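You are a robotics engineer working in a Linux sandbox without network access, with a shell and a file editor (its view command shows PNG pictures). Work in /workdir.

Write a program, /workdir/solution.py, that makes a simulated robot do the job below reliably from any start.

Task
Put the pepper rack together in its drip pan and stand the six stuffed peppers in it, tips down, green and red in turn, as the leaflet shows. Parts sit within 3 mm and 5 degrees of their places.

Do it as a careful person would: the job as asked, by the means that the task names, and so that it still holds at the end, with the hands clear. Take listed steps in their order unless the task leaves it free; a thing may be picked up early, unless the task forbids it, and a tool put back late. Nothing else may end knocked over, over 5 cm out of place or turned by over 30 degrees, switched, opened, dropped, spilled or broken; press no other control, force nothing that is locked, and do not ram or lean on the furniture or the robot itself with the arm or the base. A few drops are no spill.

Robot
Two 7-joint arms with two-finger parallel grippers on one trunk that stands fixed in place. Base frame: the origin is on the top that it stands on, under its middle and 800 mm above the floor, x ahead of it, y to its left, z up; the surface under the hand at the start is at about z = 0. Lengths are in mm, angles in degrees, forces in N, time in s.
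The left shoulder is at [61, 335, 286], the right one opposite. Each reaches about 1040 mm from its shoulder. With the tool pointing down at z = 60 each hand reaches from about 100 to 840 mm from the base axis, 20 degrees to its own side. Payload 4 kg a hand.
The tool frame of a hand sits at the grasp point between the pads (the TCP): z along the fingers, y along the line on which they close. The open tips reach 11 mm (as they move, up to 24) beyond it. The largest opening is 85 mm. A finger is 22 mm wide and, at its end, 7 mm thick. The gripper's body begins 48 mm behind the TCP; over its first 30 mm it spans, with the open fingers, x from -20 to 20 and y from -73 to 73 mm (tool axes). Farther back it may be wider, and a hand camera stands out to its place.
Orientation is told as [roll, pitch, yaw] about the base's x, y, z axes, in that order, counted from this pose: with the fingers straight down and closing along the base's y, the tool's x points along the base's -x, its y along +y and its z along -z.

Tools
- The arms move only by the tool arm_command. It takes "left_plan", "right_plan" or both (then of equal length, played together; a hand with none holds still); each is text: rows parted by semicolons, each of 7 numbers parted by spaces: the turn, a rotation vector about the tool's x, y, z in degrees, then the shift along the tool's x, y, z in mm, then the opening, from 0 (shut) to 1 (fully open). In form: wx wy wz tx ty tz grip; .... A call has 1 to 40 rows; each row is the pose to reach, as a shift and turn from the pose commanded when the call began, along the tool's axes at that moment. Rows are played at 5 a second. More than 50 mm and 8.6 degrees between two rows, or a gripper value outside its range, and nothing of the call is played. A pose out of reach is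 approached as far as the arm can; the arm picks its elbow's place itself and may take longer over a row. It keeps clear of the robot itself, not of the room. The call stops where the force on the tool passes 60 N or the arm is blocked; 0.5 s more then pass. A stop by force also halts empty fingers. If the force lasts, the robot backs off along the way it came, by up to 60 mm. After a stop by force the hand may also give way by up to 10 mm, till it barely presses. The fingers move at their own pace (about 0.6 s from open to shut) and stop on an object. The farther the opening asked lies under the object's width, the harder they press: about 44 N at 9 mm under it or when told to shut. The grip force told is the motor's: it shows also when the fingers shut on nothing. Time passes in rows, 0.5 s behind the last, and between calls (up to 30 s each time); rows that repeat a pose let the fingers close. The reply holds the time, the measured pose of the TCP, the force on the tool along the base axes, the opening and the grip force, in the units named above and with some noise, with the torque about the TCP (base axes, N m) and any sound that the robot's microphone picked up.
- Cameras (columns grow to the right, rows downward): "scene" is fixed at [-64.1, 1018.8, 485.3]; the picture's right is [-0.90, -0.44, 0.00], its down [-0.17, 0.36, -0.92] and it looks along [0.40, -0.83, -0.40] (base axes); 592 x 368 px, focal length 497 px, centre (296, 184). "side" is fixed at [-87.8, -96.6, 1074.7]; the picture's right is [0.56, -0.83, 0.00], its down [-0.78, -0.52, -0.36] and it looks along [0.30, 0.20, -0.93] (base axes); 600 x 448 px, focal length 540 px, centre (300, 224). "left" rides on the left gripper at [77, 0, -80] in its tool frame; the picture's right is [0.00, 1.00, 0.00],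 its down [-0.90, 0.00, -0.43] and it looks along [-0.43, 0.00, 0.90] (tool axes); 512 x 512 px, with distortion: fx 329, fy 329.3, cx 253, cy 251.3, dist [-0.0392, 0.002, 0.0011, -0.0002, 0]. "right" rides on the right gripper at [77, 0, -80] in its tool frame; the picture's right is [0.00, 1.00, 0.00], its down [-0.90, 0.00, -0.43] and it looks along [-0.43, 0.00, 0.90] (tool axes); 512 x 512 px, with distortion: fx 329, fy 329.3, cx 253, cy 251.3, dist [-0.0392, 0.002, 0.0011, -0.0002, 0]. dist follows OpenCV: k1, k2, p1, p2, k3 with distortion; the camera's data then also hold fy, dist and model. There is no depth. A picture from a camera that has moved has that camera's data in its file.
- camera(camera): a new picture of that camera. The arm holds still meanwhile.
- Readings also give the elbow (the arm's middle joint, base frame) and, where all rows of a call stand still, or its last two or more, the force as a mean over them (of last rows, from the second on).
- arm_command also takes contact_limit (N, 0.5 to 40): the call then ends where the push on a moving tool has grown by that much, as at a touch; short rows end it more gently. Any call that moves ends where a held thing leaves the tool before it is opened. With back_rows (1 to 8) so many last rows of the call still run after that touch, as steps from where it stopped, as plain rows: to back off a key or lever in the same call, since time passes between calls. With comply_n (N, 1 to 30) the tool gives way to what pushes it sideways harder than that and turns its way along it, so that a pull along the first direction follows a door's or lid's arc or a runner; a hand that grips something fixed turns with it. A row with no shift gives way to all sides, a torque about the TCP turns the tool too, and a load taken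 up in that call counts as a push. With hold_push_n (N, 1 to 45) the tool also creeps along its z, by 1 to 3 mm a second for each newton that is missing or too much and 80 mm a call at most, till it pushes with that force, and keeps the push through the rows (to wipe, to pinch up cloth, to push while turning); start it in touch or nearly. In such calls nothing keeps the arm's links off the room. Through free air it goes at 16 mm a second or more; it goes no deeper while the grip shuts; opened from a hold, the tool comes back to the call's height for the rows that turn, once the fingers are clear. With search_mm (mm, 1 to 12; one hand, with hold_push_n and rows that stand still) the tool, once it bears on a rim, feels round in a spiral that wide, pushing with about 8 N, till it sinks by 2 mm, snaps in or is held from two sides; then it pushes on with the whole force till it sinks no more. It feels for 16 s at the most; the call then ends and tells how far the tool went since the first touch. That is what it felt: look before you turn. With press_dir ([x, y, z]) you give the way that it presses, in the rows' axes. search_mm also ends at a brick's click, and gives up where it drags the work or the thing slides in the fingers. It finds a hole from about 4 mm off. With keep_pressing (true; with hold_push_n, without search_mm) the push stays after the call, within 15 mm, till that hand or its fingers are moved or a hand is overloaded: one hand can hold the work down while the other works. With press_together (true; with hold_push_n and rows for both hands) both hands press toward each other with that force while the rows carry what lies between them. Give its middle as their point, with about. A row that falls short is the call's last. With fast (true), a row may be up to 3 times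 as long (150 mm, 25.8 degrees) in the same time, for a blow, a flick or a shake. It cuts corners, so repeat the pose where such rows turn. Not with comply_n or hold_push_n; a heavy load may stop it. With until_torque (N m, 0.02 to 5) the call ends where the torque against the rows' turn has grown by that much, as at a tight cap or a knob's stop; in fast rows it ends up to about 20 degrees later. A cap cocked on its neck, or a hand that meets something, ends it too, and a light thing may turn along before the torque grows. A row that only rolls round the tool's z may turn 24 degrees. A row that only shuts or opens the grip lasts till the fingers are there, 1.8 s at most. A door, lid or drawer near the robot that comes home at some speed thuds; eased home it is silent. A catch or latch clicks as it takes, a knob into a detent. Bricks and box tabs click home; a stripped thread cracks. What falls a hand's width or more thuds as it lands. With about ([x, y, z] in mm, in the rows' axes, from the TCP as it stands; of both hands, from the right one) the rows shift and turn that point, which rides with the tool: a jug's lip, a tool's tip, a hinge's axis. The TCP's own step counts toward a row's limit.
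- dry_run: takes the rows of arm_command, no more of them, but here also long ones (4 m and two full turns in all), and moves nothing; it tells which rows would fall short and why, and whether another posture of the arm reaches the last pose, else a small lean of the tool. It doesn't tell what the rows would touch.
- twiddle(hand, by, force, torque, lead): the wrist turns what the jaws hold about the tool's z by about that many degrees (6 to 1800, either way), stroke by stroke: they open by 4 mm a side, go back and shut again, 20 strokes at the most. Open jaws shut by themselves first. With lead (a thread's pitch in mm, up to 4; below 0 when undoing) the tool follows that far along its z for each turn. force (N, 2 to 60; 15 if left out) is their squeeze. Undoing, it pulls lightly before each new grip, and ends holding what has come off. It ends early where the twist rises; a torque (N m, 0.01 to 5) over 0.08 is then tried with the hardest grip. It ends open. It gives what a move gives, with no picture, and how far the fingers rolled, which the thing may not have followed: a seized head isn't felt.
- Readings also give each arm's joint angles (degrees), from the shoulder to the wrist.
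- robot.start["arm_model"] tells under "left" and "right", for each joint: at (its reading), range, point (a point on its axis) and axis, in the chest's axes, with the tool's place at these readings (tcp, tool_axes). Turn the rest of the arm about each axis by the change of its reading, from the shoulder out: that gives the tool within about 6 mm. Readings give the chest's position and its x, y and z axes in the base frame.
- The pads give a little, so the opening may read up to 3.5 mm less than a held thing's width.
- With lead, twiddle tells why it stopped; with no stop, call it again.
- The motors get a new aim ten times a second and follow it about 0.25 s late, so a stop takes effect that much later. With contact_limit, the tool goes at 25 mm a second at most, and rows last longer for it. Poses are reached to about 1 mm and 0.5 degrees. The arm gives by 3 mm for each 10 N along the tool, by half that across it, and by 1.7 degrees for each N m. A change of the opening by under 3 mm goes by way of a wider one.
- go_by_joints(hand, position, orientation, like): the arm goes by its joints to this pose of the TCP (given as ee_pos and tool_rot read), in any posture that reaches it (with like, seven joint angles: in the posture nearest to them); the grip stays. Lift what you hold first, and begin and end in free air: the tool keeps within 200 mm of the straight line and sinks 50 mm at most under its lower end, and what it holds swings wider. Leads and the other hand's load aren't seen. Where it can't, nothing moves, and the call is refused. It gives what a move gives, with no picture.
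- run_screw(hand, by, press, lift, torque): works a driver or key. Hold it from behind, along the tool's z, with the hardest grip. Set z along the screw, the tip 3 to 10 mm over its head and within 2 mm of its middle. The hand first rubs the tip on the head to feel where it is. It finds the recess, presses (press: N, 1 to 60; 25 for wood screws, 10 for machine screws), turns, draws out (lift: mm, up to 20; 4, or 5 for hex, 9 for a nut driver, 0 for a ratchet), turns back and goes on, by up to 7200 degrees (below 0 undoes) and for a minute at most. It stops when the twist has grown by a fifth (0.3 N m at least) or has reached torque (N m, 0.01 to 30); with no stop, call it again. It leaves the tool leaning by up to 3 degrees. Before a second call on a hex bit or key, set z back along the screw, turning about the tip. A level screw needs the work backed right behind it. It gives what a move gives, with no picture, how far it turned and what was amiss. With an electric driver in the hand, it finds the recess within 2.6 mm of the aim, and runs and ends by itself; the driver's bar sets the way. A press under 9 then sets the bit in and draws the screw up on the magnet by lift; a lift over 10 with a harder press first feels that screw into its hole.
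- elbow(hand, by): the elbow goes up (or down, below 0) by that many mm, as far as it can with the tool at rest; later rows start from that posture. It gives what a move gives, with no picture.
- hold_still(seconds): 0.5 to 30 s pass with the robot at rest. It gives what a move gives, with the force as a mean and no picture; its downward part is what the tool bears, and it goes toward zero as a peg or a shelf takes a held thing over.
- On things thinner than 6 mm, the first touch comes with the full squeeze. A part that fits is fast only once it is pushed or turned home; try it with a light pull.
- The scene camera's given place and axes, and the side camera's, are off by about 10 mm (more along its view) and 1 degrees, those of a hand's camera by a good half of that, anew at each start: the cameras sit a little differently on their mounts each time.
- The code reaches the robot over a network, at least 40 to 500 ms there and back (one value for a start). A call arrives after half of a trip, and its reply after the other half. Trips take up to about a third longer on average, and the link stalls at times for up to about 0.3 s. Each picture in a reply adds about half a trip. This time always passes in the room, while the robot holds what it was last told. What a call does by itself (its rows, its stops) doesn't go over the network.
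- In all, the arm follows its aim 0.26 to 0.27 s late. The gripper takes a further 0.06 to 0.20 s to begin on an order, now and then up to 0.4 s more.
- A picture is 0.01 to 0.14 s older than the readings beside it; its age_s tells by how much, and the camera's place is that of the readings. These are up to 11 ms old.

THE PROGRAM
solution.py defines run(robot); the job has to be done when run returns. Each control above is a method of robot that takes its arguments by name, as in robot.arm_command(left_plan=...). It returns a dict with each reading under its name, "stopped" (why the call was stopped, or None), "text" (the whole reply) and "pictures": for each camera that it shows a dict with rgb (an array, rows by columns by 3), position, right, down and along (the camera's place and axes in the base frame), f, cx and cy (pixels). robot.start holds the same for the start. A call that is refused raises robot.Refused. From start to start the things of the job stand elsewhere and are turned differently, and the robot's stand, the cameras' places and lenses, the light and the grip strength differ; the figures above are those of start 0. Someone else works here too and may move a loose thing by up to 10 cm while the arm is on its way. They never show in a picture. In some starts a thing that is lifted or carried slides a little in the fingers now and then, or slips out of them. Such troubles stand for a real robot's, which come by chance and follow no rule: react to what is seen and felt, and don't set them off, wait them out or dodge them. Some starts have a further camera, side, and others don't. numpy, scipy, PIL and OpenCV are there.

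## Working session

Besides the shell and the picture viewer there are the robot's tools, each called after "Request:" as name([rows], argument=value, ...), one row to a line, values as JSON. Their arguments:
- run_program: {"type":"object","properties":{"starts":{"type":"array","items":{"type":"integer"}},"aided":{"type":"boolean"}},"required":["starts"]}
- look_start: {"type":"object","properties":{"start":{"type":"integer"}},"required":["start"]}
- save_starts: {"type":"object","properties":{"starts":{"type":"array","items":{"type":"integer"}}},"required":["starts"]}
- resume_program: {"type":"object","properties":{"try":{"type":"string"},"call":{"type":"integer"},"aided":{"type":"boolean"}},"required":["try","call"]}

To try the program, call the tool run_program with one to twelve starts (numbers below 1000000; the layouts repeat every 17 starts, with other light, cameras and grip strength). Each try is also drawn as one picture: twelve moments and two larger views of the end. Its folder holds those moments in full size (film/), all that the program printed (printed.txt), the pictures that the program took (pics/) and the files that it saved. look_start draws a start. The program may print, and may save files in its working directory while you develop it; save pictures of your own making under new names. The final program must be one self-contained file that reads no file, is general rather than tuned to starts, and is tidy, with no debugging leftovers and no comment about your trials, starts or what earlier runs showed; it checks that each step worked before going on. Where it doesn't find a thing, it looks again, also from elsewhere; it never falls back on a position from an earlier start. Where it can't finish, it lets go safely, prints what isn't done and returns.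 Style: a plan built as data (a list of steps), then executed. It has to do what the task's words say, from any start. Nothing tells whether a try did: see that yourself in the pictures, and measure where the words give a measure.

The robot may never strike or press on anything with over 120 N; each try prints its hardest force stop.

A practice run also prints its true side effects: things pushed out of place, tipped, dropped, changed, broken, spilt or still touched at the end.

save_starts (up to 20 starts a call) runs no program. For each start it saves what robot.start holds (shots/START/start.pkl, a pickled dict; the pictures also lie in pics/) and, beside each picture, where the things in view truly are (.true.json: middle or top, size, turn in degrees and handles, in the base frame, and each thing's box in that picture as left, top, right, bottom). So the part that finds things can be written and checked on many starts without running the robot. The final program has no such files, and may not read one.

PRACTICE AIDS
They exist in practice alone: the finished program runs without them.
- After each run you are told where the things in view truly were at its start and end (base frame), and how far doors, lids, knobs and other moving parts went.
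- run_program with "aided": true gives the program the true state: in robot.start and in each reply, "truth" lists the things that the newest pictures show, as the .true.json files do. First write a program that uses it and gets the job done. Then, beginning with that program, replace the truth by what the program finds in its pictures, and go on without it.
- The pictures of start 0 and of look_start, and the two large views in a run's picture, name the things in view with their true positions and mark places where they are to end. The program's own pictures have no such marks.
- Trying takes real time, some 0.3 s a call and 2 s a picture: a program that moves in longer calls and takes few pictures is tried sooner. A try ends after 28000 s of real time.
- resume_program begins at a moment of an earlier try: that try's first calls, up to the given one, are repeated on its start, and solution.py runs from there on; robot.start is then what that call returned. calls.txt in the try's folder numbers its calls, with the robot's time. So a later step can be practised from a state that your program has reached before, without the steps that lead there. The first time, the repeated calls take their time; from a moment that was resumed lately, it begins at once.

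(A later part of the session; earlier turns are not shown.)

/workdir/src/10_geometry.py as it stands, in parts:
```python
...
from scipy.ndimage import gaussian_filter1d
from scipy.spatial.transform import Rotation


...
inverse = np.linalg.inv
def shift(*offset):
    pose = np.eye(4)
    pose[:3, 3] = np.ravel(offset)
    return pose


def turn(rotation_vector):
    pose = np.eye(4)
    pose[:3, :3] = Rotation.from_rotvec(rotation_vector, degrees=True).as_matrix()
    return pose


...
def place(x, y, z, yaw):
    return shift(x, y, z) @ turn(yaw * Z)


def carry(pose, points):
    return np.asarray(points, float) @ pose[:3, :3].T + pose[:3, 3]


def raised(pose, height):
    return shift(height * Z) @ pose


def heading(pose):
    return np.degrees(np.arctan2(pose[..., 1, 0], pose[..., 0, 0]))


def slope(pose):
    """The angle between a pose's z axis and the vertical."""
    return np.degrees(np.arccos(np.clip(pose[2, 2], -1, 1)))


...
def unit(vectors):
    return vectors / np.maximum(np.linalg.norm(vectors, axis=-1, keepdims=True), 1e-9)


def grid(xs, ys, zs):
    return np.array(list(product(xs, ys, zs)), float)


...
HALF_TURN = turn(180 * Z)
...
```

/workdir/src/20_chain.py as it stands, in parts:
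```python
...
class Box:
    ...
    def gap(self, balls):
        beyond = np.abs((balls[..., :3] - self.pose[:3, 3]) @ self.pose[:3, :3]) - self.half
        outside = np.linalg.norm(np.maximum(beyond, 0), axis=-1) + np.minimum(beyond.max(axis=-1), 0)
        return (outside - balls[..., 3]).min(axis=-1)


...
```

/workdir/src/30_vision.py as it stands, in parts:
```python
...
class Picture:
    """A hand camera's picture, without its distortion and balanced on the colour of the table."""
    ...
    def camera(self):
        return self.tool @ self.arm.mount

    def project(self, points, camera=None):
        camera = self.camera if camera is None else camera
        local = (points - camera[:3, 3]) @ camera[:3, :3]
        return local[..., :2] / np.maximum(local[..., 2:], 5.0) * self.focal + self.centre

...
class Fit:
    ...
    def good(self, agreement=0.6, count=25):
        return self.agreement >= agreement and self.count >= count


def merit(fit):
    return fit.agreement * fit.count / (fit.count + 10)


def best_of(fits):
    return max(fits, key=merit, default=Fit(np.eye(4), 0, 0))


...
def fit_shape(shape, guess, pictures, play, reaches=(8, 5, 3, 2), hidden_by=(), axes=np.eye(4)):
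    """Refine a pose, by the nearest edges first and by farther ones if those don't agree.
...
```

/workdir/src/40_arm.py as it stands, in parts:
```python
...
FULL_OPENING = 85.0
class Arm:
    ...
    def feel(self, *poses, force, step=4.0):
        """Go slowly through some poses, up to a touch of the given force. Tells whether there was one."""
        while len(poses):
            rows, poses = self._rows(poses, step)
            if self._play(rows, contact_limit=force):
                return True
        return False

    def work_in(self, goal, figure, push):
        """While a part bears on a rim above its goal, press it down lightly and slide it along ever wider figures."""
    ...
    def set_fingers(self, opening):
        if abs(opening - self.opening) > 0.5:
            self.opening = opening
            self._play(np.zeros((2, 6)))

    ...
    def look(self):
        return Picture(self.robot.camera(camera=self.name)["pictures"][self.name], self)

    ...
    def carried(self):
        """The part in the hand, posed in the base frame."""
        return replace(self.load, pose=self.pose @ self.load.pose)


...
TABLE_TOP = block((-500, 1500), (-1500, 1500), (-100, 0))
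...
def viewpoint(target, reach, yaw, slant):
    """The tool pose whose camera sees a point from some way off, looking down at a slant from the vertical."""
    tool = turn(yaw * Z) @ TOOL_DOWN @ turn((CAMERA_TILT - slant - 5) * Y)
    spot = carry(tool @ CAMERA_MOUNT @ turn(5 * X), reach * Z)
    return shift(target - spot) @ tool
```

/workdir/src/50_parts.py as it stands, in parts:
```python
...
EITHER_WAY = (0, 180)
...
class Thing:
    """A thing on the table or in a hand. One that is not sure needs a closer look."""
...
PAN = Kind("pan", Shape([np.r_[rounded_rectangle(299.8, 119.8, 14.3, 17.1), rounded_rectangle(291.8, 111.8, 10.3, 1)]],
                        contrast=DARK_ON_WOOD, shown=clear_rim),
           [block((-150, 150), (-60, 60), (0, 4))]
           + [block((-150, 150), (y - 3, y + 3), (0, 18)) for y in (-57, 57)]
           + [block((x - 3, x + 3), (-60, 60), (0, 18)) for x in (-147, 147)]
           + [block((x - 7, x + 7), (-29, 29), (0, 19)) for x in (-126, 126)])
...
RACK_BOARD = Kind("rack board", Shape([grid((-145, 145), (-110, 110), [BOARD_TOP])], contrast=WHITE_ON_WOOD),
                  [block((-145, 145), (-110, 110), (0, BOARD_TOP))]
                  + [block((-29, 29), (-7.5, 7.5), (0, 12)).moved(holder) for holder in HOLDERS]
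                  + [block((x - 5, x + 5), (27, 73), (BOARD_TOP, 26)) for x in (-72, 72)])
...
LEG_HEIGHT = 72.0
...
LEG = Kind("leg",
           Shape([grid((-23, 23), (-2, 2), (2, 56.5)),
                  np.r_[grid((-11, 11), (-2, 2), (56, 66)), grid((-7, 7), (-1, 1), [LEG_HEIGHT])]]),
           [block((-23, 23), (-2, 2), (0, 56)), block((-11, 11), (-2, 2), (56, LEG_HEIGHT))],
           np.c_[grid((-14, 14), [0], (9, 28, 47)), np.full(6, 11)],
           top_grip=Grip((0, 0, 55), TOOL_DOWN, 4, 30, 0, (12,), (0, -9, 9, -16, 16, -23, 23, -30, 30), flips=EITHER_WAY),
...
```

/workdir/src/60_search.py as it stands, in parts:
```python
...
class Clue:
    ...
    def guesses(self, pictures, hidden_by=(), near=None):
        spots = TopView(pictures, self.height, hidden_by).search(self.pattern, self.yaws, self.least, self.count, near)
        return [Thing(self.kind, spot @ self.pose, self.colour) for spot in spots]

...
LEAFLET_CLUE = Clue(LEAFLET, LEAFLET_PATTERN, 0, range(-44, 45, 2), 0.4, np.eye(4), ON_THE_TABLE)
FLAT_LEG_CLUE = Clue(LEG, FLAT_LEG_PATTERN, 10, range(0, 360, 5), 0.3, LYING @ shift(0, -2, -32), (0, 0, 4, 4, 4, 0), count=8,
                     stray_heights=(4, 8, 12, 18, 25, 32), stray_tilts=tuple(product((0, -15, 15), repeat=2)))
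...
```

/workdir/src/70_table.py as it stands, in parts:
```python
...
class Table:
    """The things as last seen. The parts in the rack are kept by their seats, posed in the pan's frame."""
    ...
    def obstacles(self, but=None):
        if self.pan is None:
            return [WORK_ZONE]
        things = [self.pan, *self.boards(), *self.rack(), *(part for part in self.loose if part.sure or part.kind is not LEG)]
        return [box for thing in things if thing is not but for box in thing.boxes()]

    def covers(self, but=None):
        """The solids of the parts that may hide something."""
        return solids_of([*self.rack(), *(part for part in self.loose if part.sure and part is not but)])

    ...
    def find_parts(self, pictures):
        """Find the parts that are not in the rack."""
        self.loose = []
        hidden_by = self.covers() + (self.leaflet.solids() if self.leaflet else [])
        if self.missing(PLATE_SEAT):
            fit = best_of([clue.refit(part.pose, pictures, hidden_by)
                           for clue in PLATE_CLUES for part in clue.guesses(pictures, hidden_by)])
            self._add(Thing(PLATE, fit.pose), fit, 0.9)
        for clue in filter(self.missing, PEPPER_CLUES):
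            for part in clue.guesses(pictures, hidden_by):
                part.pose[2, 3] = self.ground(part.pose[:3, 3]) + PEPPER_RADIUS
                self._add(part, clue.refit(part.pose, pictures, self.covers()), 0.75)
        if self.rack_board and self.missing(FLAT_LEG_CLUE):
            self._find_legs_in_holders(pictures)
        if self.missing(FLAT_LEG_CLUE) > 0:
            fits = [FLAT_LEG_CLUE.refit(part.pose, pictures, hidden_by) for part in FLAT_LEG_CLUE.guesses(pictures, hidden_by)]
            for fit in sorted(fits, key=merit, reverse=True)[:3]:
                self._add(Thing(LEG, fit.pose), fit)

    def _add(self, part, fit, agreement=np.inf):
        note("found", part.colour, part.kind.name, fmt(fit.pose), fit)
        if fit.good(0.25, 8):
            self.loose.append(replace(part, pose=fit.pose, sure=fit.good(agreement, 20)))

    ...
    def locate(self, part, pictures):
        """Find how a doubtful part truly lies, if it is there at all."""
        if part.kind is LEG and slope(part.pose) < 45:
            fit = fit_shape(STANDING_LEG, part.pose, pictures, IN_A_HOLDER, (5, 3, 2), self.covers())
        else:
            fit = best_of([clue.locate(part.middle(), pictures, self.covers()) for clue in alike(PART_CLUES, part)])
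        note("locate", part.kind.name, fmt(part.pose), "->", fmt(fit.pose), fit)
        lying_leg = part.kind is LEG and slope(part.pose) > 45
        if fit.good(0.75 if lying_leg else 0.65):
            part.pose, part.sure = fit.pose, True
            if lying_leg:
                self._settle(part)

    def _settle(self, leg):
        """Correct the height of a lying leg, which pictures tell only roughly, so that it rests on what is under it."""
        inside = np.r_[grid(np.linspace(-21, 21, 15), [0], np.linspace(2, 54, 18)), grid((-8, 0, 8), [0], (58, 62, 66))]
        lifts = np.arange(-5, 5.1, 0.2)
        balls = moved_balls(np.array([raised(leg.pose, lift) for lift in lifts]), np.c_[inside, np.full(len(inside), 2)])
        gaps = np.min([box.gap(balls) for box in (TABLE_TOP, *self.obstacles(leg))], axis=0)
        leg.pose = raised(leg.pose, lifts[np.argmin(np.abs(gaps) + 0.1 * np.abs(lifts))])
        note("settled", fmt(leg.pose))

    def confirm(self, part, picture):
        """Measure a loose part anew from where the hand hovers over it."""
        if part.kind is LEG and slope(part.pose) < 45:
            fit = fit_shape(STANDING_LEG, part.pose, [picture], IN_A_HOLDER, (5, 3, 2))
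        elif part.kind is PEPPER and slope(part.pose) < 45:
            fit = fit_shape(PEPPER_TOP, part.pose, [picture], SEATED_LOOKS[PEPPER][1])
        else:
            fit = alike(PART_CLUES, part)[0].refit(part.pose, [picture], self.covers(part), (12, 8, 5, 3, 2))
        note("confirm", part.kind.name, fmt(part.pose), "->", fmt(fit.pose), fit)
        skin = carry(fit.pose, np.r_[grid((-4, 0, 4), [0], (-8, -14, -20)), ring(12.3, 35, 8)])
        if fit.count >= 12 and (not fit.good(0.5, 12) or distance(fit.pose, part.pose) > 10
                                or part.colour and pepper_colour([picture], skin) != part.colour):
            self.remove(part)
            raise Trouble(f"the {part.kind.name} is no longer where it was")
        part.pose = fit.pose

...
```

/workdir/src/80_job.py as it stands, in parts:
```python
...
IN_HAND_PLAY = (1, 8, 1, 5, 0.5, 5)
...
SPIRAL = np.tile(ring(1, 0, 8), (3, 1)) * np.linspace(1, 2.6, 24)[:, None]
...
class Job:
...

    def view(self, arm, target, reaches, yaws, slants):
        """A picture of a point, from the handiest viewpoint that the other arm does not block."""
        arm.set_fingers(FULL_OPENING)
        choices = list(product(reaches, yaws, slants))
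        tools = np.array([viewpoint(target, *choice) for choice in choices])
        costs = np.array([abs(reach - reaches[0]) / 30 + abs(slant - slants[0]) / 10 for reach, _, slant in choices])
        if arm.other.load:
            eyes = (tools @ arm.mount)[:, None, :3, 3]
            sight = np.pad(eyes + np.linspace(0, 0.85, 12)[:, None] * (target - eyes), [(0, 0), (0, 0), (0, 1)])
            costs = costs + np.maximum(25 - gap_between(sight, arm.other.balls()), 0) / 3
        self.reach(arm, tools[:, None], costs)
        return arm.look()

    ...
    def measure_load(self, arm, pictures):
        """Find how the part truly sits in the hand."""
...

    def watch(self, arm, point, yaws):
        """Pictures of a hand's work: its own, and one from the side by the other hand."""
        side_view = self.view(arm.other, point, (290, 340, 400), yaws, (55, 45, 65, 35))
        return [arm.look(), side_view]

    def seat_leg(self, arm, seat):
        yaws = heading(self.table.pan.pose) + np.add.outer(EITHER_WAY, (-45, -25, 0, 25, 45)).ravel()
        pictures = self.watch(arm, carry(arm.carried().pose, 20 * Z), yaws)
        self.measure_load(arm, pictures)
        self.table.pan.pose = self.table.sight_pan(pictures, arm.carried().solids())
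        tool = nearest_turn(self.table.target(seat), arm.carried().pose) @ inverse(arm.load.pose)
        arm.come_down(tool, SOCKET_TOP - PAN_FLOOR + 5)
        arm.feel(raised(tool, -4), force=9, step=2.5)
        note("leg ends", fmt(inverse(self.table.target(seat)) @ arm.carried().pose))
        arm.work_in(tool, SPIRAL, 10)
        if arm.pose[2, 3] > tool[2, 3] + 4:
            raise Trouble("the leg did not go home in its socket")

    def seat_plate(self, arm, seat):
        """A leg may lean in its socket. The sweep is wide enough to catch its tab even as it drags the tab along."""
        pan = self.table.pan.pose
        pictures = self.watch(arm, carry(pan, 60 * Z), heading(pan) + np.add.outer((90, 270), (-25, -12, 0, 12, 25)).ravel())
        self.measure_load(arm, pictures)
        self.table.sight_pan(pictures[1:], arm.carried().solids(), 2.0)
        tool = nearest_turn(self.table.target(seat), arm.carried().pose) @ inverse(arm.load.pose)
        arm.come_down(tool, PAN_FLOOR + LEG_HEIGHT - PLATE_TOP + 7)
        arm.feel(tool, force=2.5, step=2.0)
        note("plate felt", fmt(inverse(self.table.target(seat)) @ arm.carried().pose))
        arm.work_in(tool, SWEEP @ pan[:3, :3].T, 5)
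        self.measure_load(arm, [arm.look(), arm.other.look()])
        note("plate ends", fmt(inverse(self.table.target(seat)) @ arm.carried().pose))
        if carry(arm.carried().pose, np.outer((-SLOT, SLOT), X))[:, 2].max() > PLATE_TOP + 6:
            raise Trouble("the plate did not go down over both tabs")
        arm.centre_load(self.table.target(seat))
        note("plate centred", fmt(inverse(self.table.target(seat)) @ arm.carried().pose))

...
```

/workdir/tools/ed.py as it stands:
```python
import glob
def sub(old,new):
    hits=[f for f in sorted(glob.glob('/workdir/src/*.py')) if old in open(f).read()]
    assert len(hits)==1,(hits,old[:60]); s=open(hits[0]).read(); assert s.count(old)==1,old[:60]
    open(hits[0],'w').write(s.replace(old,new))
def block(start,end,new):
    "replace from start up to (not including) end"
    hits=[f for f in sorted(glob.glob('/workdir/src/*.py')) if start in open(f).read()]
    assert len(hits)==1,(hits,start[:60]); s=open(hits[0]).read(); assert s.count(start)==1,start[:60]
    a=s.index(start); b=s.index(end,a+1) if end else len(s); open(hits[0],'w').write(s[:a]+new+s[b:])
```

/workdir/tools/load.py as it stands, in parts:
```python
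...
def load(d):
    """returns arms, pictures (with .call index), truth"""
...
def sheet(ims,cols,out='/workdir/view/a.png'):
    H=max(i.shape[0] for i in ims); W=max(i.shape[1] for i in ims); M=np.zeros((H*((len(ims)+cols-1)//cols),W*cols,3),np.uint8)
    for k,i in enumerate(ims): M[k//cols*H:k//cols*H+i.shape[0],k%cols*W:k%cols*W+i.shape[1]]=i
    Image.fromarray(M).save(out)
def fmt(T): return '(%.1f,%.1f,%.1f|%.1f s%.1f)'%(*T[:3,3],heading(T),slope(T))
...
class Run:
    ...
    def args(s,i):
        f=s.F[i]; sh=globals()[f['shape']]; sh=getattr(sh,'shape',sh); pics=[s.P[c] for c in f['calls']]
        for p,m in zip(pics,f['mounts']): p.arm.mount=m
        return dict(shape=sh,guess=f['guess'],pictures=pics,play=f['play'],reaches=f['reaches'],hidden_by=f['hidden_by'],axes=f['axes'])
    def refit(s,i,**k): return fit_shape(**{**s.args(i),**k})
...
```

```bash
cd /workdir; cat > tools/inhand.py <<'E'
"""collect in-hand leg cases with truth"""
exec(open('/workdir/tools/load.py').read())
import os
def cases(pattern):
    for d in sorted(glob.glob('/workdir/runs/'+pattern)):
        d=os.path.basename(d)
        if not os.path.exists(f'/workdir/runs/{d}/fits.pkl'): continue
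        r=Run(d); st,log=pickle.load(open(f'/workdir/runs/{d}/log.pkl','rb'))
        for i,f in enumerate(r.F):
            if f['shape']=='LEG' and tuple(f['play'])==IN_HAND_PLAY and tuple(f['reaches'])==(5,3,2):
                c=carry(f['pose'],36*Z); ts=[t for call in f['calls'] for t in log[call-1][2].get('truth',[]) if 'rack leg' in t['name']]
                if not ts: continue
                t=min(ts,key=lambda t:np.linalg.norm(c-t['centre']))
                if np.linalg.norm(c-t['centre'])<25: yield d,r,i,t
if __name__=='__main__':
    out=[]
    for d,r,i,t in cases('0[12][06789]_*'):
        if d[:3]=='010': continue
        a=r.args(i); f=r.F[i]
        pics=[]
        for p in a['pictures']:
            import copy; q=copy.copy(p); q.arm=copy.copy(p.arm); q.arm.other=None; q.arm.robot=None; q.rgb=q.rgb.astype(np.float16); pics.append(q)
        out.append(dict(d=d,i=i,t=t,guess=a['guess'],axes=a['axes'],pics=[(p.__dict__|{'arm':None,'mount':p.arm.mount}) for p in pics]))
    pickle.dump(out,open('/workdir/view/inhand.pkl','wb')); print(len(out))
E
python3 tools/inhand.py
cat > tools/ih.py <<'E'
exec(open('/workdir/tools/load.py').read())
import types
C=pickle.load(open('/workdir/view/inhand.pkl','rb'))
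for c in C:
    ps=[]
    for dct in c['pics']:
        p=Picture.__new__(Picture); p.__dict__.update(dct); p.rgb=p.rgb.astype(np.float32); p.arm=types.SimpleNamespace(mount=dct['mount']); ps.append(p)
    c['pics']=ps
def err(c,pose):
    g=c['guess']; e=(carry(pose,36*Z)-c['t']['centre'])@g[:3,:3]; return e
def obliq(c):
    e=carry(inverse(c['guess']),c['pics'][1].camera[:3,3]); return np.degrees(np.arctan2(abs(e[0]),abs(e[1])))
E
python3 - <<'E'
exec(open('/workdir/tools/ih.py').read())
for c in C:
    f=fit_shape(LEG.shape,c['guess'],c['pics'],IN_HAND_PLAY,(5,3,2),axes=c['axes'])
    print(c['d'],c['i'],'obl %2.0f'%obliq(c),'%.2f/%3d'%(f.agreement,f.count),'err',err(c,f.pose).round(1),'guess err',err(c,c['guess']).round(1),'tilt',c['t']['tilt'],'%.1f'%slope(f.pose))
E
```

```text
58
016_start24 51 obl 25 0.81/ 52 err [0.7 0.7 0.3] guess err [-1.4  0.5 -0.5] tilt 0 1.8
016_start24 58 obl 26 0.95/ 94 err [-1.4 -1.  -3. ] guess err [-0.5 -0.3 -0.2] tilt 0 0.2
016_start41 51 obl  0 0.96/ 56 err [-0.4 -0.2 -1. ] guess err [-0.7 -0.5  0.3] tilt 0 0.7
016_start41 58 obl  2 0.94/ 98 err [-0.7 -0.6 -1.1] guess err [-2.  -0.5  0.1] tilt 0 0.3
016_start44 51 obl 45 0.99/ 67 err [ 0.6 -0.2 -0.1] guess err [-0.3 -0.2 -0.9] tilt 0 0.3
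016_start44 58 obl 24 0.96/ 81 err [0.1 0.  0.2] guess err [ 0.9 -0.1 -0.8] tilt 0 0.6
016_start46 51 obl 25 0.95/ 75 err [-0.7  0.4 -1.4] guess err [-0.2  0.6  0.1] tilt 0 0.1
016_start46 58 obl  0 0.95/ 94 err [-0.3  0.1 -1.6] guess err [-0.1  0.  -0.9] tilt 0 0.4
016_start47 51 obl 44 0.96/ 71 err [ 0.7 -0.2 -1.5] guess err [-0.  -0.1 -0.3] tilt 0 0.3
016_start47 58 obl 24 0.91/ 88 err [ 0.5 -0.5  0.3] guess err [-1.1 -0.3  1.1] tilt 0 0.8
017_start41 51 obl  1 1.00/ 57 err [-0.   0.3 -1.2] guess err [-0.1  0.2  3.3] tilt 2 1.6
017_start41 58 obl  2 0.94/ 98 err [-0.   0.  -1.3] guess err [-1.5  0.2 -0.4] tilt 0 0.4
017_start44 51 obl 44 0.89/ 70 err [ 0.1  0.1 -1.1] guess err [ 0.7  0.5 -1.1] tilt 0 0.5
017_start44 58 obl 24 0.96/ 81 err [ 0.1 -0.5 -0.1] guess err [ 0.7 -0.4 -0.7] tilt 0 1.3
017_start48 51 obl 26 0.83/ 60 err [-0.3 -0.  -0.5] guess err [-0.2  0.3  0. ] tilt 0 0.4
017_start48 58 obl 26 0.92/ 51 err [-0.5  0.4  0.4] guess err [0.6 0.7 0.6] tilt 0 1.4
017_start49 51 obl  0 0.97/ 90 err [ 0.3  0.4 -1.6] guess err [ 0.7  0.5 -0.8] tilt 0 0.1
017_start49 58 obl  0 1.00/ 88 err [-0.6 -0.4 -0.5] guess err [ 0.5 -0.5 -0.8] tilt 1 0.2
017_start50 51 obl 26 0.84/ 81 err [-0.8  0.4 -0.8] guess err [ 0.3 -0.   0.6] tilt 0 0.6
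017_start50 58 obl 44 0.92/ 79 err [-0.6 -0.4 -1.7] guess err [-0.2 -0.3 -0.5] tilt 0 0.4
017_start51 51 obl 46 0.91/ 45 err [ 0.8  0.6 -1.3] guess err [-0.4  0.2 -0.2] tilt 0 0.7
017_start51 58 obl  1 0.98/ 96 err [-0.3 -0.  -1.2] guess err [0.2 0.  3.6] tilt 1 1.1
018_start41 108 obl  1 0.95/107 err [ 0.3  0.3 -2.8] guess err [-3.6  0.3  3.8] tilt 1 1.0
018_start49 51 obl  1 0.96/ 90 err [ 0.7 -0.5 -0.6] guess err [ 0.8 -0.4  0.1] tilt 0 0.2
018_start49 58 obl  1 0.90/ 89 err [-0.2 -0.5 -0.6] guess err [-0.4 -0.4 -1.2] tilt 0 0.4
018_start50 51 obl 26 0.85/ 79 err [-0.5  0.3 -2.9] guess err [ 0.4  0.1 -0.2] tilt 0 1.0
018_start50 58 obl  1 0.91/ 95 err [ 0.2 -0.4 -1.5] guess err [-0.8 -0.2 -1. ] tilt 0 0.3
018_start51 51 obl 46 0.98/ 55 err [ 0.   0.4 -0.5] guess err [-0.7  0.2  4.2] tilt 3 2.0
018_start51 58 obl  1 1.00/ 94 err [-0.1 -0.6 -0.1] guess err [-1.  -0.4  0.5] tilt 0 0.5
018_start52 51 obl 45 1.00/ 68 err [ 0.4 -0.2 -0.1] guess err [ 0.4 -0.3  1.5] tilt 0 0.6
018_start52 58 obl 24 0.81/ 52 err [-0.4 -0.1 -0.7] guess err [-0.7 -0.   0.1] tilt 0 2.1
018_start53 51 obl 46 0.73/ 51 err [ 2.  -0.1 -0.9] guess err [ 1.2  0.  -1.1] tilt 0 3.9
018_start53 76 obl  0 0.91/ 87 err [-0.   0.5 -3.7] guess err [ 1.   0.4 -0.6] tilt 0 0.3
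019_start41 51 obl  1 0.95/ 56 err [ 0.6 -0.2 -1.2] guess err [-0.2 -0.4 -0.4] tilt 0 0.3
019_start41 58 obl  1 0.97/ 95 err [-0.   0.1 -0.9] guess err [-0.4  0.1  0.4] tilt 0 0.1
019_start54 51 obl 46 0.89/ 57 err [-0.3  0.2  0.9] guess err [0.8 0.3 3.8] tilt 5 3.0
019_start54 58 obl 23 0.91/101 err [ 0.7 -0.3 -1.3] guess err [ 0.  -0.7 -0.3] tilt 0 0.5
019_start55 51 obl 24 0.92/ 59 err [ 0.3 -0.4 -2.1] guess err [-0.6  0.  -0.3] tilt 0 0.4
019_start55 58 obl  1 0.99/ 94 err [-0.2 -0.1 -0.9] guess err [-0.3 -0.4  4.1] tilt 1 0.6
019_start56 51 obl 47 0.90/ 68 err [-0.5 -0.8 -4.2] guess err [ 0.4 -0.3  0. ] tilt 0 0.8
019_start56 58 obl  2 0.91/ 91 err [ 0.6 -0.  -2.2] guess err [ 0.7  0.1 -0.4] tilt 0 0.3
019_start57 209 obl 26 0.96/ 96 err [-1.2  0.  -0.7] guess err [0.1 0.1 0.4] tilt 0 0.5
019_start57 216 obl 87 0.89/108 err [ 0.3 -1.3  1.7] guess err [0.3 1.  1.1] tilt 42 45.3
019_start57 217 obl 25 0.97/ 71 err [-0.1 -0.  -1.5] guess err [-0.5  0.4  1.2] tilt 0 0.4
019_start58 51 obl  2 0.98/ 63 err [-0.1 -0.  -0.4] guess err [-0.3  0.1 -0.7] tilt 0 0.3
019_start58 58 obl  0 0.97/ 99 err [-0.5 -0.  -1.4] guess err [-0.3 -0.1  0.2] tilt 0 0.1
020_start59 368 obl 89 0.79/112 err [0.6 0.5 0.6] guess err [ 0.   3.8 -0.1] tilt 54 53.1
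020_start59 387 obl 25 0.86/ 72 err [ 1.6  0.3 -1.1] guess err [0.8 0.1 0.1] tilt 0 1.5
020_start59 596 obl 89 0.61/101 err [0.3 2.  0.6] guess err [-0.2  4.1 -1.5] tilt 44 41.2
020_start59 615 obl 45 0.76/ 62 err [ 2.  -1.   0.4] guess err [ 0.5 -0.1  1.2] tilt 1 4.6
020_start61 84 obl 25 0.99/ 84 err [-0.4  0.4  0.1] guess err [-0.5  0.2  0.5] tilt 0 0.4
020_start61 91 obl 25 0.92/ 89 err [0.2 0.1 0.6] guess err [1.5 0.  0.3] tilt 0 0.8
020_start62 118 obl 25 0.92/ 79 err [-1.5  0.5 -1.8] guess err [-0.3  0.3 -0. ] tilt 0 0.5
020_start62 125 obl  0 0.97/ 93 err [-0.3 -0.  -1.5] guess err [-0.1  0.1  0.5] tilt 1 0.4
020_start63 51 obl 44 0.99/ 72 err [ 0.3 -0.5 -0.7] guess err [ 0.1 -0.5  0.3] tilt 0 0.3
020_start63 58 obl 47 0.91/ 80 err [-0.9  0.  -0.7] guess err [-0.3 -0.2  0.5] tilt 0 1.5
020_start64 51 obl 46 0.94/ 66 err [ 0.  -0.4 -0. ] guess err [ 0.5 -0.1  0. ] tilt 1 0.7
020_start64 58 obl 24 0.86/ 84 err [ 0.4  0.4 -3.8] guess err [0.1 0.6 0.1] tilt 0 0.3
```

```bash
cd /workdir; cat > tools/leads.py <<'E'
"""collect surveys with lying legs"""
exec(open('/workdir/tools/load.py').read())
import os,types
def pack(p): return p.__dict__|{'arm':None,'mount':p.arm.mount,'rgb':p.rgb.astype(np.float16)}
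out=[]
for d in sys.argv[1:]:
    r=Run(d); st,log=pickle.load(open(f'/workdir/runs/{d}/log.pkl','rb')); seen=set()
    for i,f in enumerate(r.F):
        if f['shape']=='LEG' and len(f['calls'])==3 and tuple(f['calls']) not in seen:
            seen.add(tuple(f['calls'])); a=r.args(i)
            ts={tuple(t['centre']):t for call in f['calls'] for t in log[call-1][2].get('truth',[]) if 'rack leg' in t['name'] and t['tilt']>45}
            out.append(dict(d=d,calls=f['calls'],truth=list(ts.values()),hidden=a['hidden_by'],pics=[pack(p) for p in a['pictures']]))
pickle.dump(out,open('/workdir/view/leads.pkl','wb')); print(len(out))
E
python3 tools/leads.py 018_start41 019_start57 020_start59 020_start60
cat > tools/un.py <<'E'
exec(open('/workdir/tools/load.py').read())
import types
def unpack(path):
    C=pickle.load(open(path,'rb'))
    for c in C:
        ps=[]
        for dct in c['pics']:
            p=Picture.__new__(Picture); p.__dict__.update(dct); p.rgb=p.rgb.astype(np.float32); p.arm=types.SimpleNamespace(mount=dct['mount']); ps.append(p)
        c['pics']=ps
    return C
E
python3 - <<'E'
exec(open('/workdir/tools/un.py').read())
clue=replace(FLAT_LEG_CLUE,count=25,least=0.2)
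for c in unpack('view/leads.pkl'):
    g=clue.guesses(c['pics'],c['hidden']); fits=[clue.refit(p.pose,c['pics'],c['hidden']) for p in g[:12]]
    order=list(np.argsort([-merit(f) for f in fits[:8]])); s=[]
    for t in c['truth']:
        k=[i for i,p in enumerate(g) if np.linalg.norm((carry(p.pose,36*Z)-t['centre'])[:2])<25]
        s.append((t['centre'],t['tilt'],'rank',k[:1],'merit rank',[order.index(i) for i in k[:1] if i<8],['%.2f/%d'%(fits[i].agreement,fits[i].count) for i in k[:1] if i<12]))
    print(c['d'][4:],c['calls'][0],*[' '.join(map(str,x)) for x in s],sep=' | ')
E
```

```text
30
start41 | 2
start41 | 27
start41 | 70
start41 | 90 | [164.0, 337.0, 6.0] 98 rank [0] merit rank [0] ['0.85/65']
start41 | 113 | [158.0, 338.0, 6.0] 97 rank [0] merit rank [0] ['0.71/66']
start41 | 133 | [158.0, 338.0, 6.0] 97 rank [0] merit rank [0] ['0.71/68']
start57 | 25 | [285.0, 438.0, 19.0] 75 rank [0] merit rank [0] ['0.73/71']
start57 | 47 | [285.0, 439.0, 19.0] 75 rank [0] merit rank [0] ['0.68/37']
start57 | 81 | [280.0, 444.0, 18.0] 76 rank [0] merit rank [0] ['0.65/34']
start59 | 25 | [493.0, 147.0, 23.0] 90 rank [] merit rank [] []
start59 | 54 | [514.0, 200.0, 2.0] 90 rank [0] merit rank [0] ['0.85/66'] | [493.0, 147.0, 23.0] 90 rank [] merit rank [] []
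start59 | 85 | [517.0, 210.0, 2.0] 90 rank [1] merit rank [4] ['0.53/53'] | [509.0, 166.0, 5.0] 93 rank [0] merit rank [0] ['0.92/72']
start59 | 119 | [515.0, 208.0, 2.0] 90 rank [1] merit rank [1] ['0.64/76'] | [476.0, 202.0, 8.0] 85 rank [0] merit rank [0] ['0.67/86']
start59 | 145 | [515.0, 208.0, 2.0] 90 rank [1] merit rank [1] ['0.62/48'] | [478.0, 192.0, 7.0] 86 rank [0] merit rank [0] ['0.79/78']
start59 | 206 | [514.0, 216.0, 2.0] 90 rank [0] merit rank [0] ['0.73/67']
start59 | 229 | [520.0, 212.0, 2.0] 90 rank [0] merit rank [0] ['0.79/53']
start59 | 268 | [555.0, -165.0, 2.0] 90 rank [0] merit rank [0] ['0.65/68']
start59 | 297 | [555.0, -159.0, 2.0] 90 rank [0] merit rank [0] ['0.83/86']
start59 | 345 | [393.0, 112.0, 40.0] 62 rank [] merit rank [] []
start59 | 369 | [393.0, 112.0, 40.0] 62 rank [] merit rank [] []
start59 | 392 | [393.0, 112.0, 40.0] 62 rank [] merit rank [] []
start59 | 416 | [393.0, 112.0, 40.0] 62 rank [] merit rank [] []
start60 | 26 | [384.0, 205.0, 2.0] 90 rank [0] merit rank [2] ['0.53/110']
start60 | 53 | [449.0, 250.0, 2.0] 90 rank [1] merit rank [2] ['0.58/74'] | [384.0, 205.0, 2.0] 90 rank [0] merit rank [0] ['0.75/71']
start60 | 82 | [449.0, 250.0, 2.0] 90 rank [1] merit rank [1] ['0.70/74'] | [393.0, 202.0, 2.0] 90 rank [0] merit rank [0] ['0.84/74']
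start60 | 108 | [449.0, 250.0, 2.0] 90 rank [1] merit rank [0] ['0.85/79'] | [403.0, 200.0, 2.0] 90 rank [0] merit rank [1] ['0.73/83']
start60 | 139 | [451.0, 251.0, 2.0] 90 rank [1] merit rank [1] ['0.64/76'] | [409.0, 198.0, 2.0] 90 rank [0] merit rank [0] ['0.67/76']
start60 | 170 | [451.0, 251.0, 2.0] 90 rank [1] merit rank [0] ['0.70/76'] | [404.0, 201.0, 2.0] 90 rank [0] merit rank [1] ['0.68/77']
start60 | 200 | [451.0, 251.0, 2.0] 90 rank [1] merit rank [1] ['0.75/52'] | [398.0, 204.0, 2.0] 90 rank [0] merit rank [0] ['0.79/56']
start60 | 230 | [458.0, 256.0, 2.0] 90 rank [1] merit rank [0] ['0.83/60'] | [398.0, 204.0, 2.0] 90 rank [0] merit rank [2] ['0.58/76']
```

```bash
cd /workdir; python3 - <<'E'
exec(open('/workdir/tools/un.py').read())
ims=[]
for c in unpack('view/leads.pkl'):
    if c['d']=='020_start59' and c['calls'][0] in (25,54,345,369):
        t=c['truth'][-1]; print(t)
        for p in c['pics']:
            u,v=p.project(np.array(t['centre']))
            if 20<u<490 and 20<v<490:
                k=3; M=np.array([[k,0,150-k*u],[0,k,150-k*v]]); ims.append(cv2.warpAffine(np.clip(p.rgb,0,255).astype(np.uint8),M,(300,300),flags=cv2.INTER_CUBIC))
sheet(ims,4)
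E
```

```text
{'name': 'rack leg', 'centre': [493.0, 147.0, 23.0], 'size': [4.0, 46.0, 72.0], 'yaw': -136.0, 'tilt': 90, 'foot_top_z': [0.0, 46.0]}
{'name': 'rack leg', 'centre': [493.0, 147.0, 23.0], 'size': [4.0, 46.0, 72.0], 'yaw': -136.0, 'tilt': 90, 'foot_top_z': [0.0, 46.0]}
{'name': 'rack leg', 'centre': [393.0, 112.0, 40.0], 'size': [4.0, 46.0, 72.0], 'yaw': 158.0, 'tilt': 62, 'foot_top_z': [3.0, 78.0]}
{'name': 'rack leg', 'centre': [393.0, 112.0, 40.0], 'size': [4.0, 46.0, 72.0], 'yaw': 158.0, 'tilt': 62, 'foot_top_z': [3.0, 78.0]}
```

View /workdir/view/a.png

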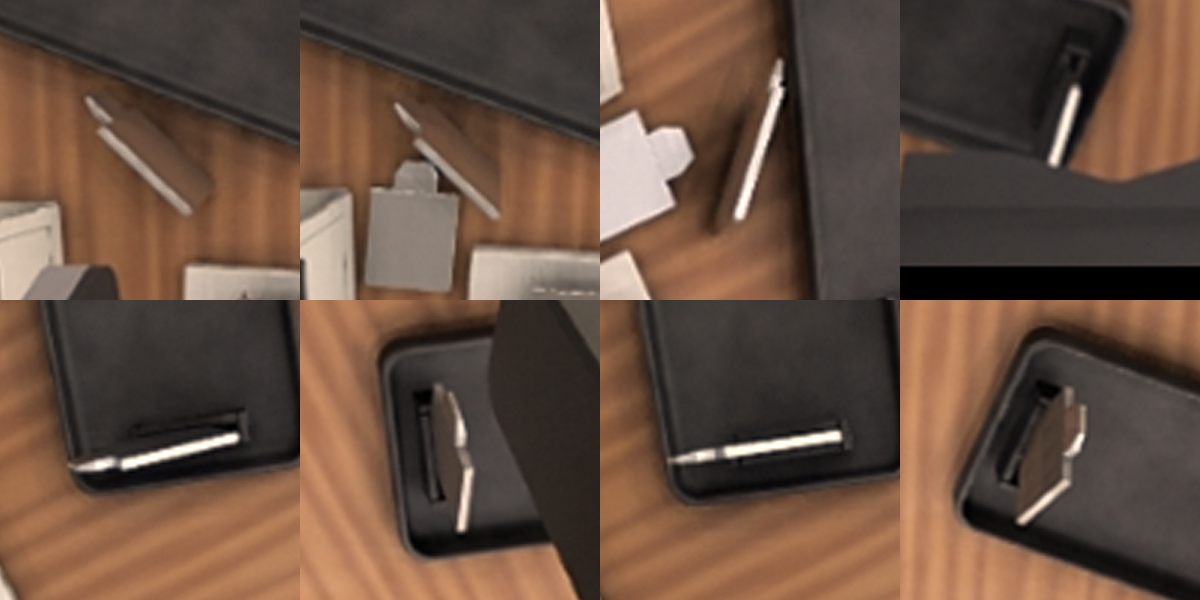

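```bash
cd /workdir; python3 - <<'E'
exec(open('tools/ed.py').read())
sub("from scipy.spatial.transform import Rotation\n","from scipy.optimize import linprog\nfrom scipy.spatial.transform import Rotation\n")
block("    def _settle(self, leg):","    def confirm(self, part, picture):",'''    def _resting(self, leg, inset):
        """The pose in which a lying leg, less some inset, rests on whatever is under it."""
        points = carry(leg.pose, np.r_[grid(np.linspace(inset - 23, 23 - inset, 16), [0], np.linspace(inset, 56 - inset, 19)),
                                       grid((inset - 9, 0, 9 - inset), [0], np.linspace(58, LEG_HEIGHT - inset, 5))])
        levels = np.arange(0, 50, 0.25)
        probes = np.pad(points[:, None] * (X + Y) + levels[:, None] * Z, [(0, 0), (0, 0), (0, 1)])[:, :, None]
        solid = np.min([box.gap(probes) for box in (TABLE_TOP, *self.obstacles(leg))], axis=0) <= 0
        heights = (levels * solid * (levels < points[:, 2:] + 6)).max(axis=1)
        middle = carry(leg.pose, 31 * Z)
        *slopes, height = linprog(Z, -((points - middle) * (X + Y) + Z), -heights, bounds=(None, None)).x
        normal = unit(Z - np.r_[slopes, 0]) * np.sign(leg.pose[2, 1])
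        tipping = turn(np.degrees(np.cross(leg.pose[:3, 1], normal)))
        return shift(*middle[:2], height + 2) @ tipping @ shift(-middle) @ leg.pose

    def _settle(self, leg, pictures):
        """Correct the height and the tilt of a lying leg, which pictures tell only roughly."""
        fit = best_of([FLAT_LEG_CLUE.refit(self._resting(leg, inset), pictures, self.covers(leg), (3, 2))
                       for inset in (1, 3.5)])
        note("settled", fmt(fit.pose), "roll %.1f" % np.degrees(np.arcsin(fit.pose[2, 0])), fit)
        if fit.good(0.65):
            leg.pose = fit.pose

''')
sub("                self._settle(part)\n","                self._settle(part, pictures)\n")
block("            fits = [FLAT_LEG_CLUE.refit(part.pose, pictures, hidden_by) for part","    def _add(",'''            self.loose += [replace(part, sure=False) for part in FLAT_LEG_CLUE.guesses(pictures, hidden_by)]

''')
sub("(0, 0, 4, 4, 4, 0), count=8,","(0, 0, 4, 4, 4, 0), count=3,")
sub('''    def view(self, arm, target, reaches, yaws, slants):
        """A picture of a point, from the handiest viewpoint that the other arm does not block."""
        arm.set_fingers(FULL_OPENING)
        choices = list(product(reaches, yaws, slants))
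        tools = np.array([viewpoint(target, *choice) for choice in choices])
        costs = np.array([abs(reach - reaches[0]) / 30 + abs(slant - slants[0]) / 10 for reach, _, slant in choices])
''','''    def view(self, arm, target, reaches, yaws, slants, veers=(0,)):
        """A picture of a point, from the handiest viewpoint that the other arm does not block.

        The first reach and slant are liked best, and so is a viewpoint that does not veer from its yaw.
        """
        arm.set_fingers(FULL_OPENING)
        choices = np.array(list(product(reaches, yaws, veers, slants)), float)
        tools = np.array([viewpoint(target, reach, yaw + veer, slant) for reach, yaw, veer, slant in choices])
        costs = np.abs(choices - choices[0]) @ (1 / 30, 0, 1 / 5, 1 / 10)
''')
block("    def watch(self, arm, point, yaws):","        self.measure_load(arm, pictures)\n        self.table.pan.pose = self.table.sight_pan",'''    def watch(self, arm, point, facing):
        """Pictures of a hand's work: its own, and one by the other hand from about some direction in the pan's frame."""
        yaws = heading(self.table.pan.pose) + np.add(facing, EITHER_WAY)
        side_view = self.view(arm.other, point, (290, 340, 400), yaws, (55, 45, 65, 35), (0, -12, 12, -25, 25, -45, 45))
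        return [arm.look(), side_view]

    def seat_leg(self, arm, seat):
        pictures = self.watch(arm, carry(arm.carried().pose, 20 * Z), 0)
''')
sub("self.watch(arm, carry(pan, 60 * Z), heading(pan) + np.add.outer((90, 270), (-25, -12, 0, 12, 25)).ravel())","self.watch(arm, carry(pan, 60 * Z), 90)")
sub("arm.feel(raised(tool, -4), force=9, step=2.5)","arm.feel(raised(tool, -5), force=6, step=2.5)")
sub("arm.work_in(tool, SPIRAL, 10)","arm.work_in(tool, SPIRAL, 6)")
E
python3 - <<'E'
exec(open('/workdir/tools/load.py').read())
for d,idx in (('020_start60',(99,148,150,196,213,261,323,423,440)),('020_start59',(160,183,229,290,344,493,592)),('019_start57',(87,132,196))):
    r=Run(d); t=Table()
    def T(kind,clue):
        i=max(i for i,f in enumerate(r.F) if f['shape']==kind and i<60); return Thing(globals()[kind],r.F[i]['pose'])
    st,log=pickle.load(open(f'runs/{d}/log.pkl','rb')); tr={x['name']:x for x in r.T}
    t.pan=Thing(PAN,place(*tr['drip pan']['centre'][:2],0,tr['drip pan']['yaw'])); t.rack_board=Thing(RACK_BOARD,place(*tr['rack board']['centre'][:2],0,tr['rack board']['yaw']))
    if t.rack_board.pose[0,1]<0: t.rack_board.pose=t.rack_board.pose@HALF_TURN
    for i in idx:
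        f=r.F[i]; leg=Thing(LEG,f['pose']); t.loose=[leg]; pics=r.args(i)['pictures']
        tt=min([x for c in f['calls'] for x in log[c-1][2]['truth'] if 'leg' in x['name'] and 'leaf' not in x['name']],key=lambda x:np.linalg.norm(leg.middle()-x['centre']))
        print(d[4:],i,'free %.2f'%f['agreement'],fmt(f['pose']),'roll %.1f'%np.degrees(np.arcsin(f['pose'][2,0])),'| truth',tt['centre'],tt['tilt'],tt['foot_top_z'])
        def note(*a): print('     ',a[1],a[2],'%.2f'%a[3].agreement,carry(a[3].pose,36*Z).round(1))
        t._settle(leg,pics)
E
```

```text
start60 99 free 0.90 (398.8,238.6,3.4|-24.7 s90.2) roll 5.1 | truth [384.0, 205.0, 2.0] 90 [0.0, 4.0]
      (399.0,238.7,2.0|-24.7 s90.0) roll 0.0 0.76 [384. 206.   2.]
start60 148 free 0.92 (429.9,281.5,3.3|31.2 s90.6) roll -4.2 | truth [449.0, 250.0, 2.0] 90 [0.0, 4.0]
      (429.8,281.8,2.0|31.0 s90.0) roll -0.0 0.77 [448.3 251.    2. ]
start60 150 free 0.88 (398.7,238.6,3.7|-24.5 s90.1) roll 5.1 | truth [384.0, 205.0, 2.0] 90 [0.0, 4.0]
      (398.7,238.4,2.0|-24.6 s90.0) roll 0.0 0.79 [383.7 205.6   2. ]
start60 196 free 0.93 (429.9,281.5,3.8|31.2 s90.5) roll -3.9 | truth [449.0, 250.0, 2.0] 90 [0.0, 4.0]
      (429.7,282.1,2.0|30.9 s90.0) roll -0.0 0.77 [448.2 251.2   2. ]
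start60 213 free 0.97 (406.6,235.2,1.8|-23.7 s89.7) roll 3.8 | truth [393.0, 202.0, 2.0] 90 [0.0, 4.0]
      (406.5,235.2,2.0|-23.8 s90.0) roll 0.0 0.79 [392.  202.3   2. ]
start60 261 free 0.97 (415.8,233.4,1.1|-22.9 s89.2) roll 3.4 | truth [403.0, 200.0, 2.0] 90 [0.0, 4.0]
      (416.4,233.2,2.0|-23.3 s90.0) roll 0.0 0.85 [402.1 200.1   2. ]
start60 323 free 0.96 (429.8,281.4,2.8|35.1 s88.9) roll 4.2 | truth [451.0, 251.0, 2.0] 90 [0.0, 4.0]
      (430.4,281.4,2.0|34.6 s90.0) roll 0.0 0.78 [450.9 251.8   2. ]
start60 423 free 0.92 (411.0,239.0,0.6|-20.7 s87.8) roll 3.0 | truth [398.0, 204.0, 2.0] 90 [0.0, 4.0]
      (411.3,238.6,2.0|-21.3 s90.0) roll 0.0 0.88 [398.2 205.    2. ]
start60 440 free 0.87 (430.5,281.0,4.0|34.7 s89.8) roll 5.5 | truth [451.0, 251.0, 2.0] 90 [0.0, 4.0]
      (430.3,281.7,2.0|34.5 s90.0) roll 0.0 0.72 [450.7 252.    2. ]
start59 160 free 0.90 (517.5,236.4,3.6|-5.5 s91.7) roll 4.0 | truth [514.0, 200.0, 2.0] 90 [0.0, 4.0]
      (517.6,236.9,2.0|-5.3 s90.0) roll 0.0 0.84 [514.2 201.1   2. ]
start59 183 free 0.77 (459.1,210.5,5.8|175.5 s91.5) roll -5.2 | truth [514.0, 200.0, 2.0] 90 [0.0, 4.0]
      (459.7,209.9,10.0|175.3 s90.0) roll -0.0 0.40 [462.7 245.8  10. ]
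start59 229 free 0.85 (482.8,192.0,7.5|45.2 s93.0) roll 0.9 | truth [509.0, 166.0, 5.0] 93 [-1.0, 10.0]
      (481.8,192.0,2.0|45.8 s90.0) roll 0.0 0.41 [507.6 166.9   2. ]
start59 290 free 0.86 (442.0,185.6,6.7|114.5 s81.8) roll -0.4 | truth [476.0, 202.0, 8.0] 85 [0.0, 17.0]
      (442.0,185.9,4.8|115.9 s84.9) roll 8.8 0.79 [474.5 201.1   8. ]
start59 344 free 0.89 (443.7,178.2,4.2|113.4 s84.1) roll 10.7 | truth [478.0, 192.0, 7.0] 86 [0.0, 15.0]
      (443.5,177.9,6.2|112.8 s89.9) roll 11.2 0.72 [476.7 191.8   6.3]
start59 493 free 0.87 (590.9,-158.2,2.7|-89.8 s89.3) roll 4.3 | truth [554.0, -159.0, 2.0] 90 [0.0, 4.0]
      (590.9,-158.4,2.0|-89.9 s90.0) roll 0.0 0.59 [ 554.9 -158.5    2. ]
start59 592 free 0.90 (592.8,-160.1,2.2|-91.1 s87.8) roll -2.3 | truth [555.0, -159.0, 2.0] 90 [0.0, 4.0]
      (593.0,-160.0,2.0|-90.5 s90.0) roll -0.0 0.77 [ 557.  -159.7    2. ]
start57 87 free 0.94 (299.8,470.9,11.6|-23.9 s77.9) roll 1.4 | truth [285.0, 438.0, 19.0] 75 [8.0, 30.0]
      (299.3,470.7,9.9|-23.9 s76.5) roll 0.0 0.83 [285.1 438.7  18.3]
start57 132 free 0.90 (298.9,470.5,9.7|-23.8 s75.7) roll -0.8 | truth [285.0, 439.0, 19.0] 75 [8.0, 30.0]
      (298.9,470.5,9.8|-23.7 s76.4) roll -0.0 0.82 [284.8 438.5  18.3]
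start57 196 free 0.94 (291.4,477.0,9.0|-18.9 s75.7) roll -0.0 | truth [280.0, 444.0, 18.0] 76 [8.0, 29.0]
      (291.6,477.1,9.7|-19.1 s77.1) roll 0.0 0.94 [280.1 444.   17.8]
```

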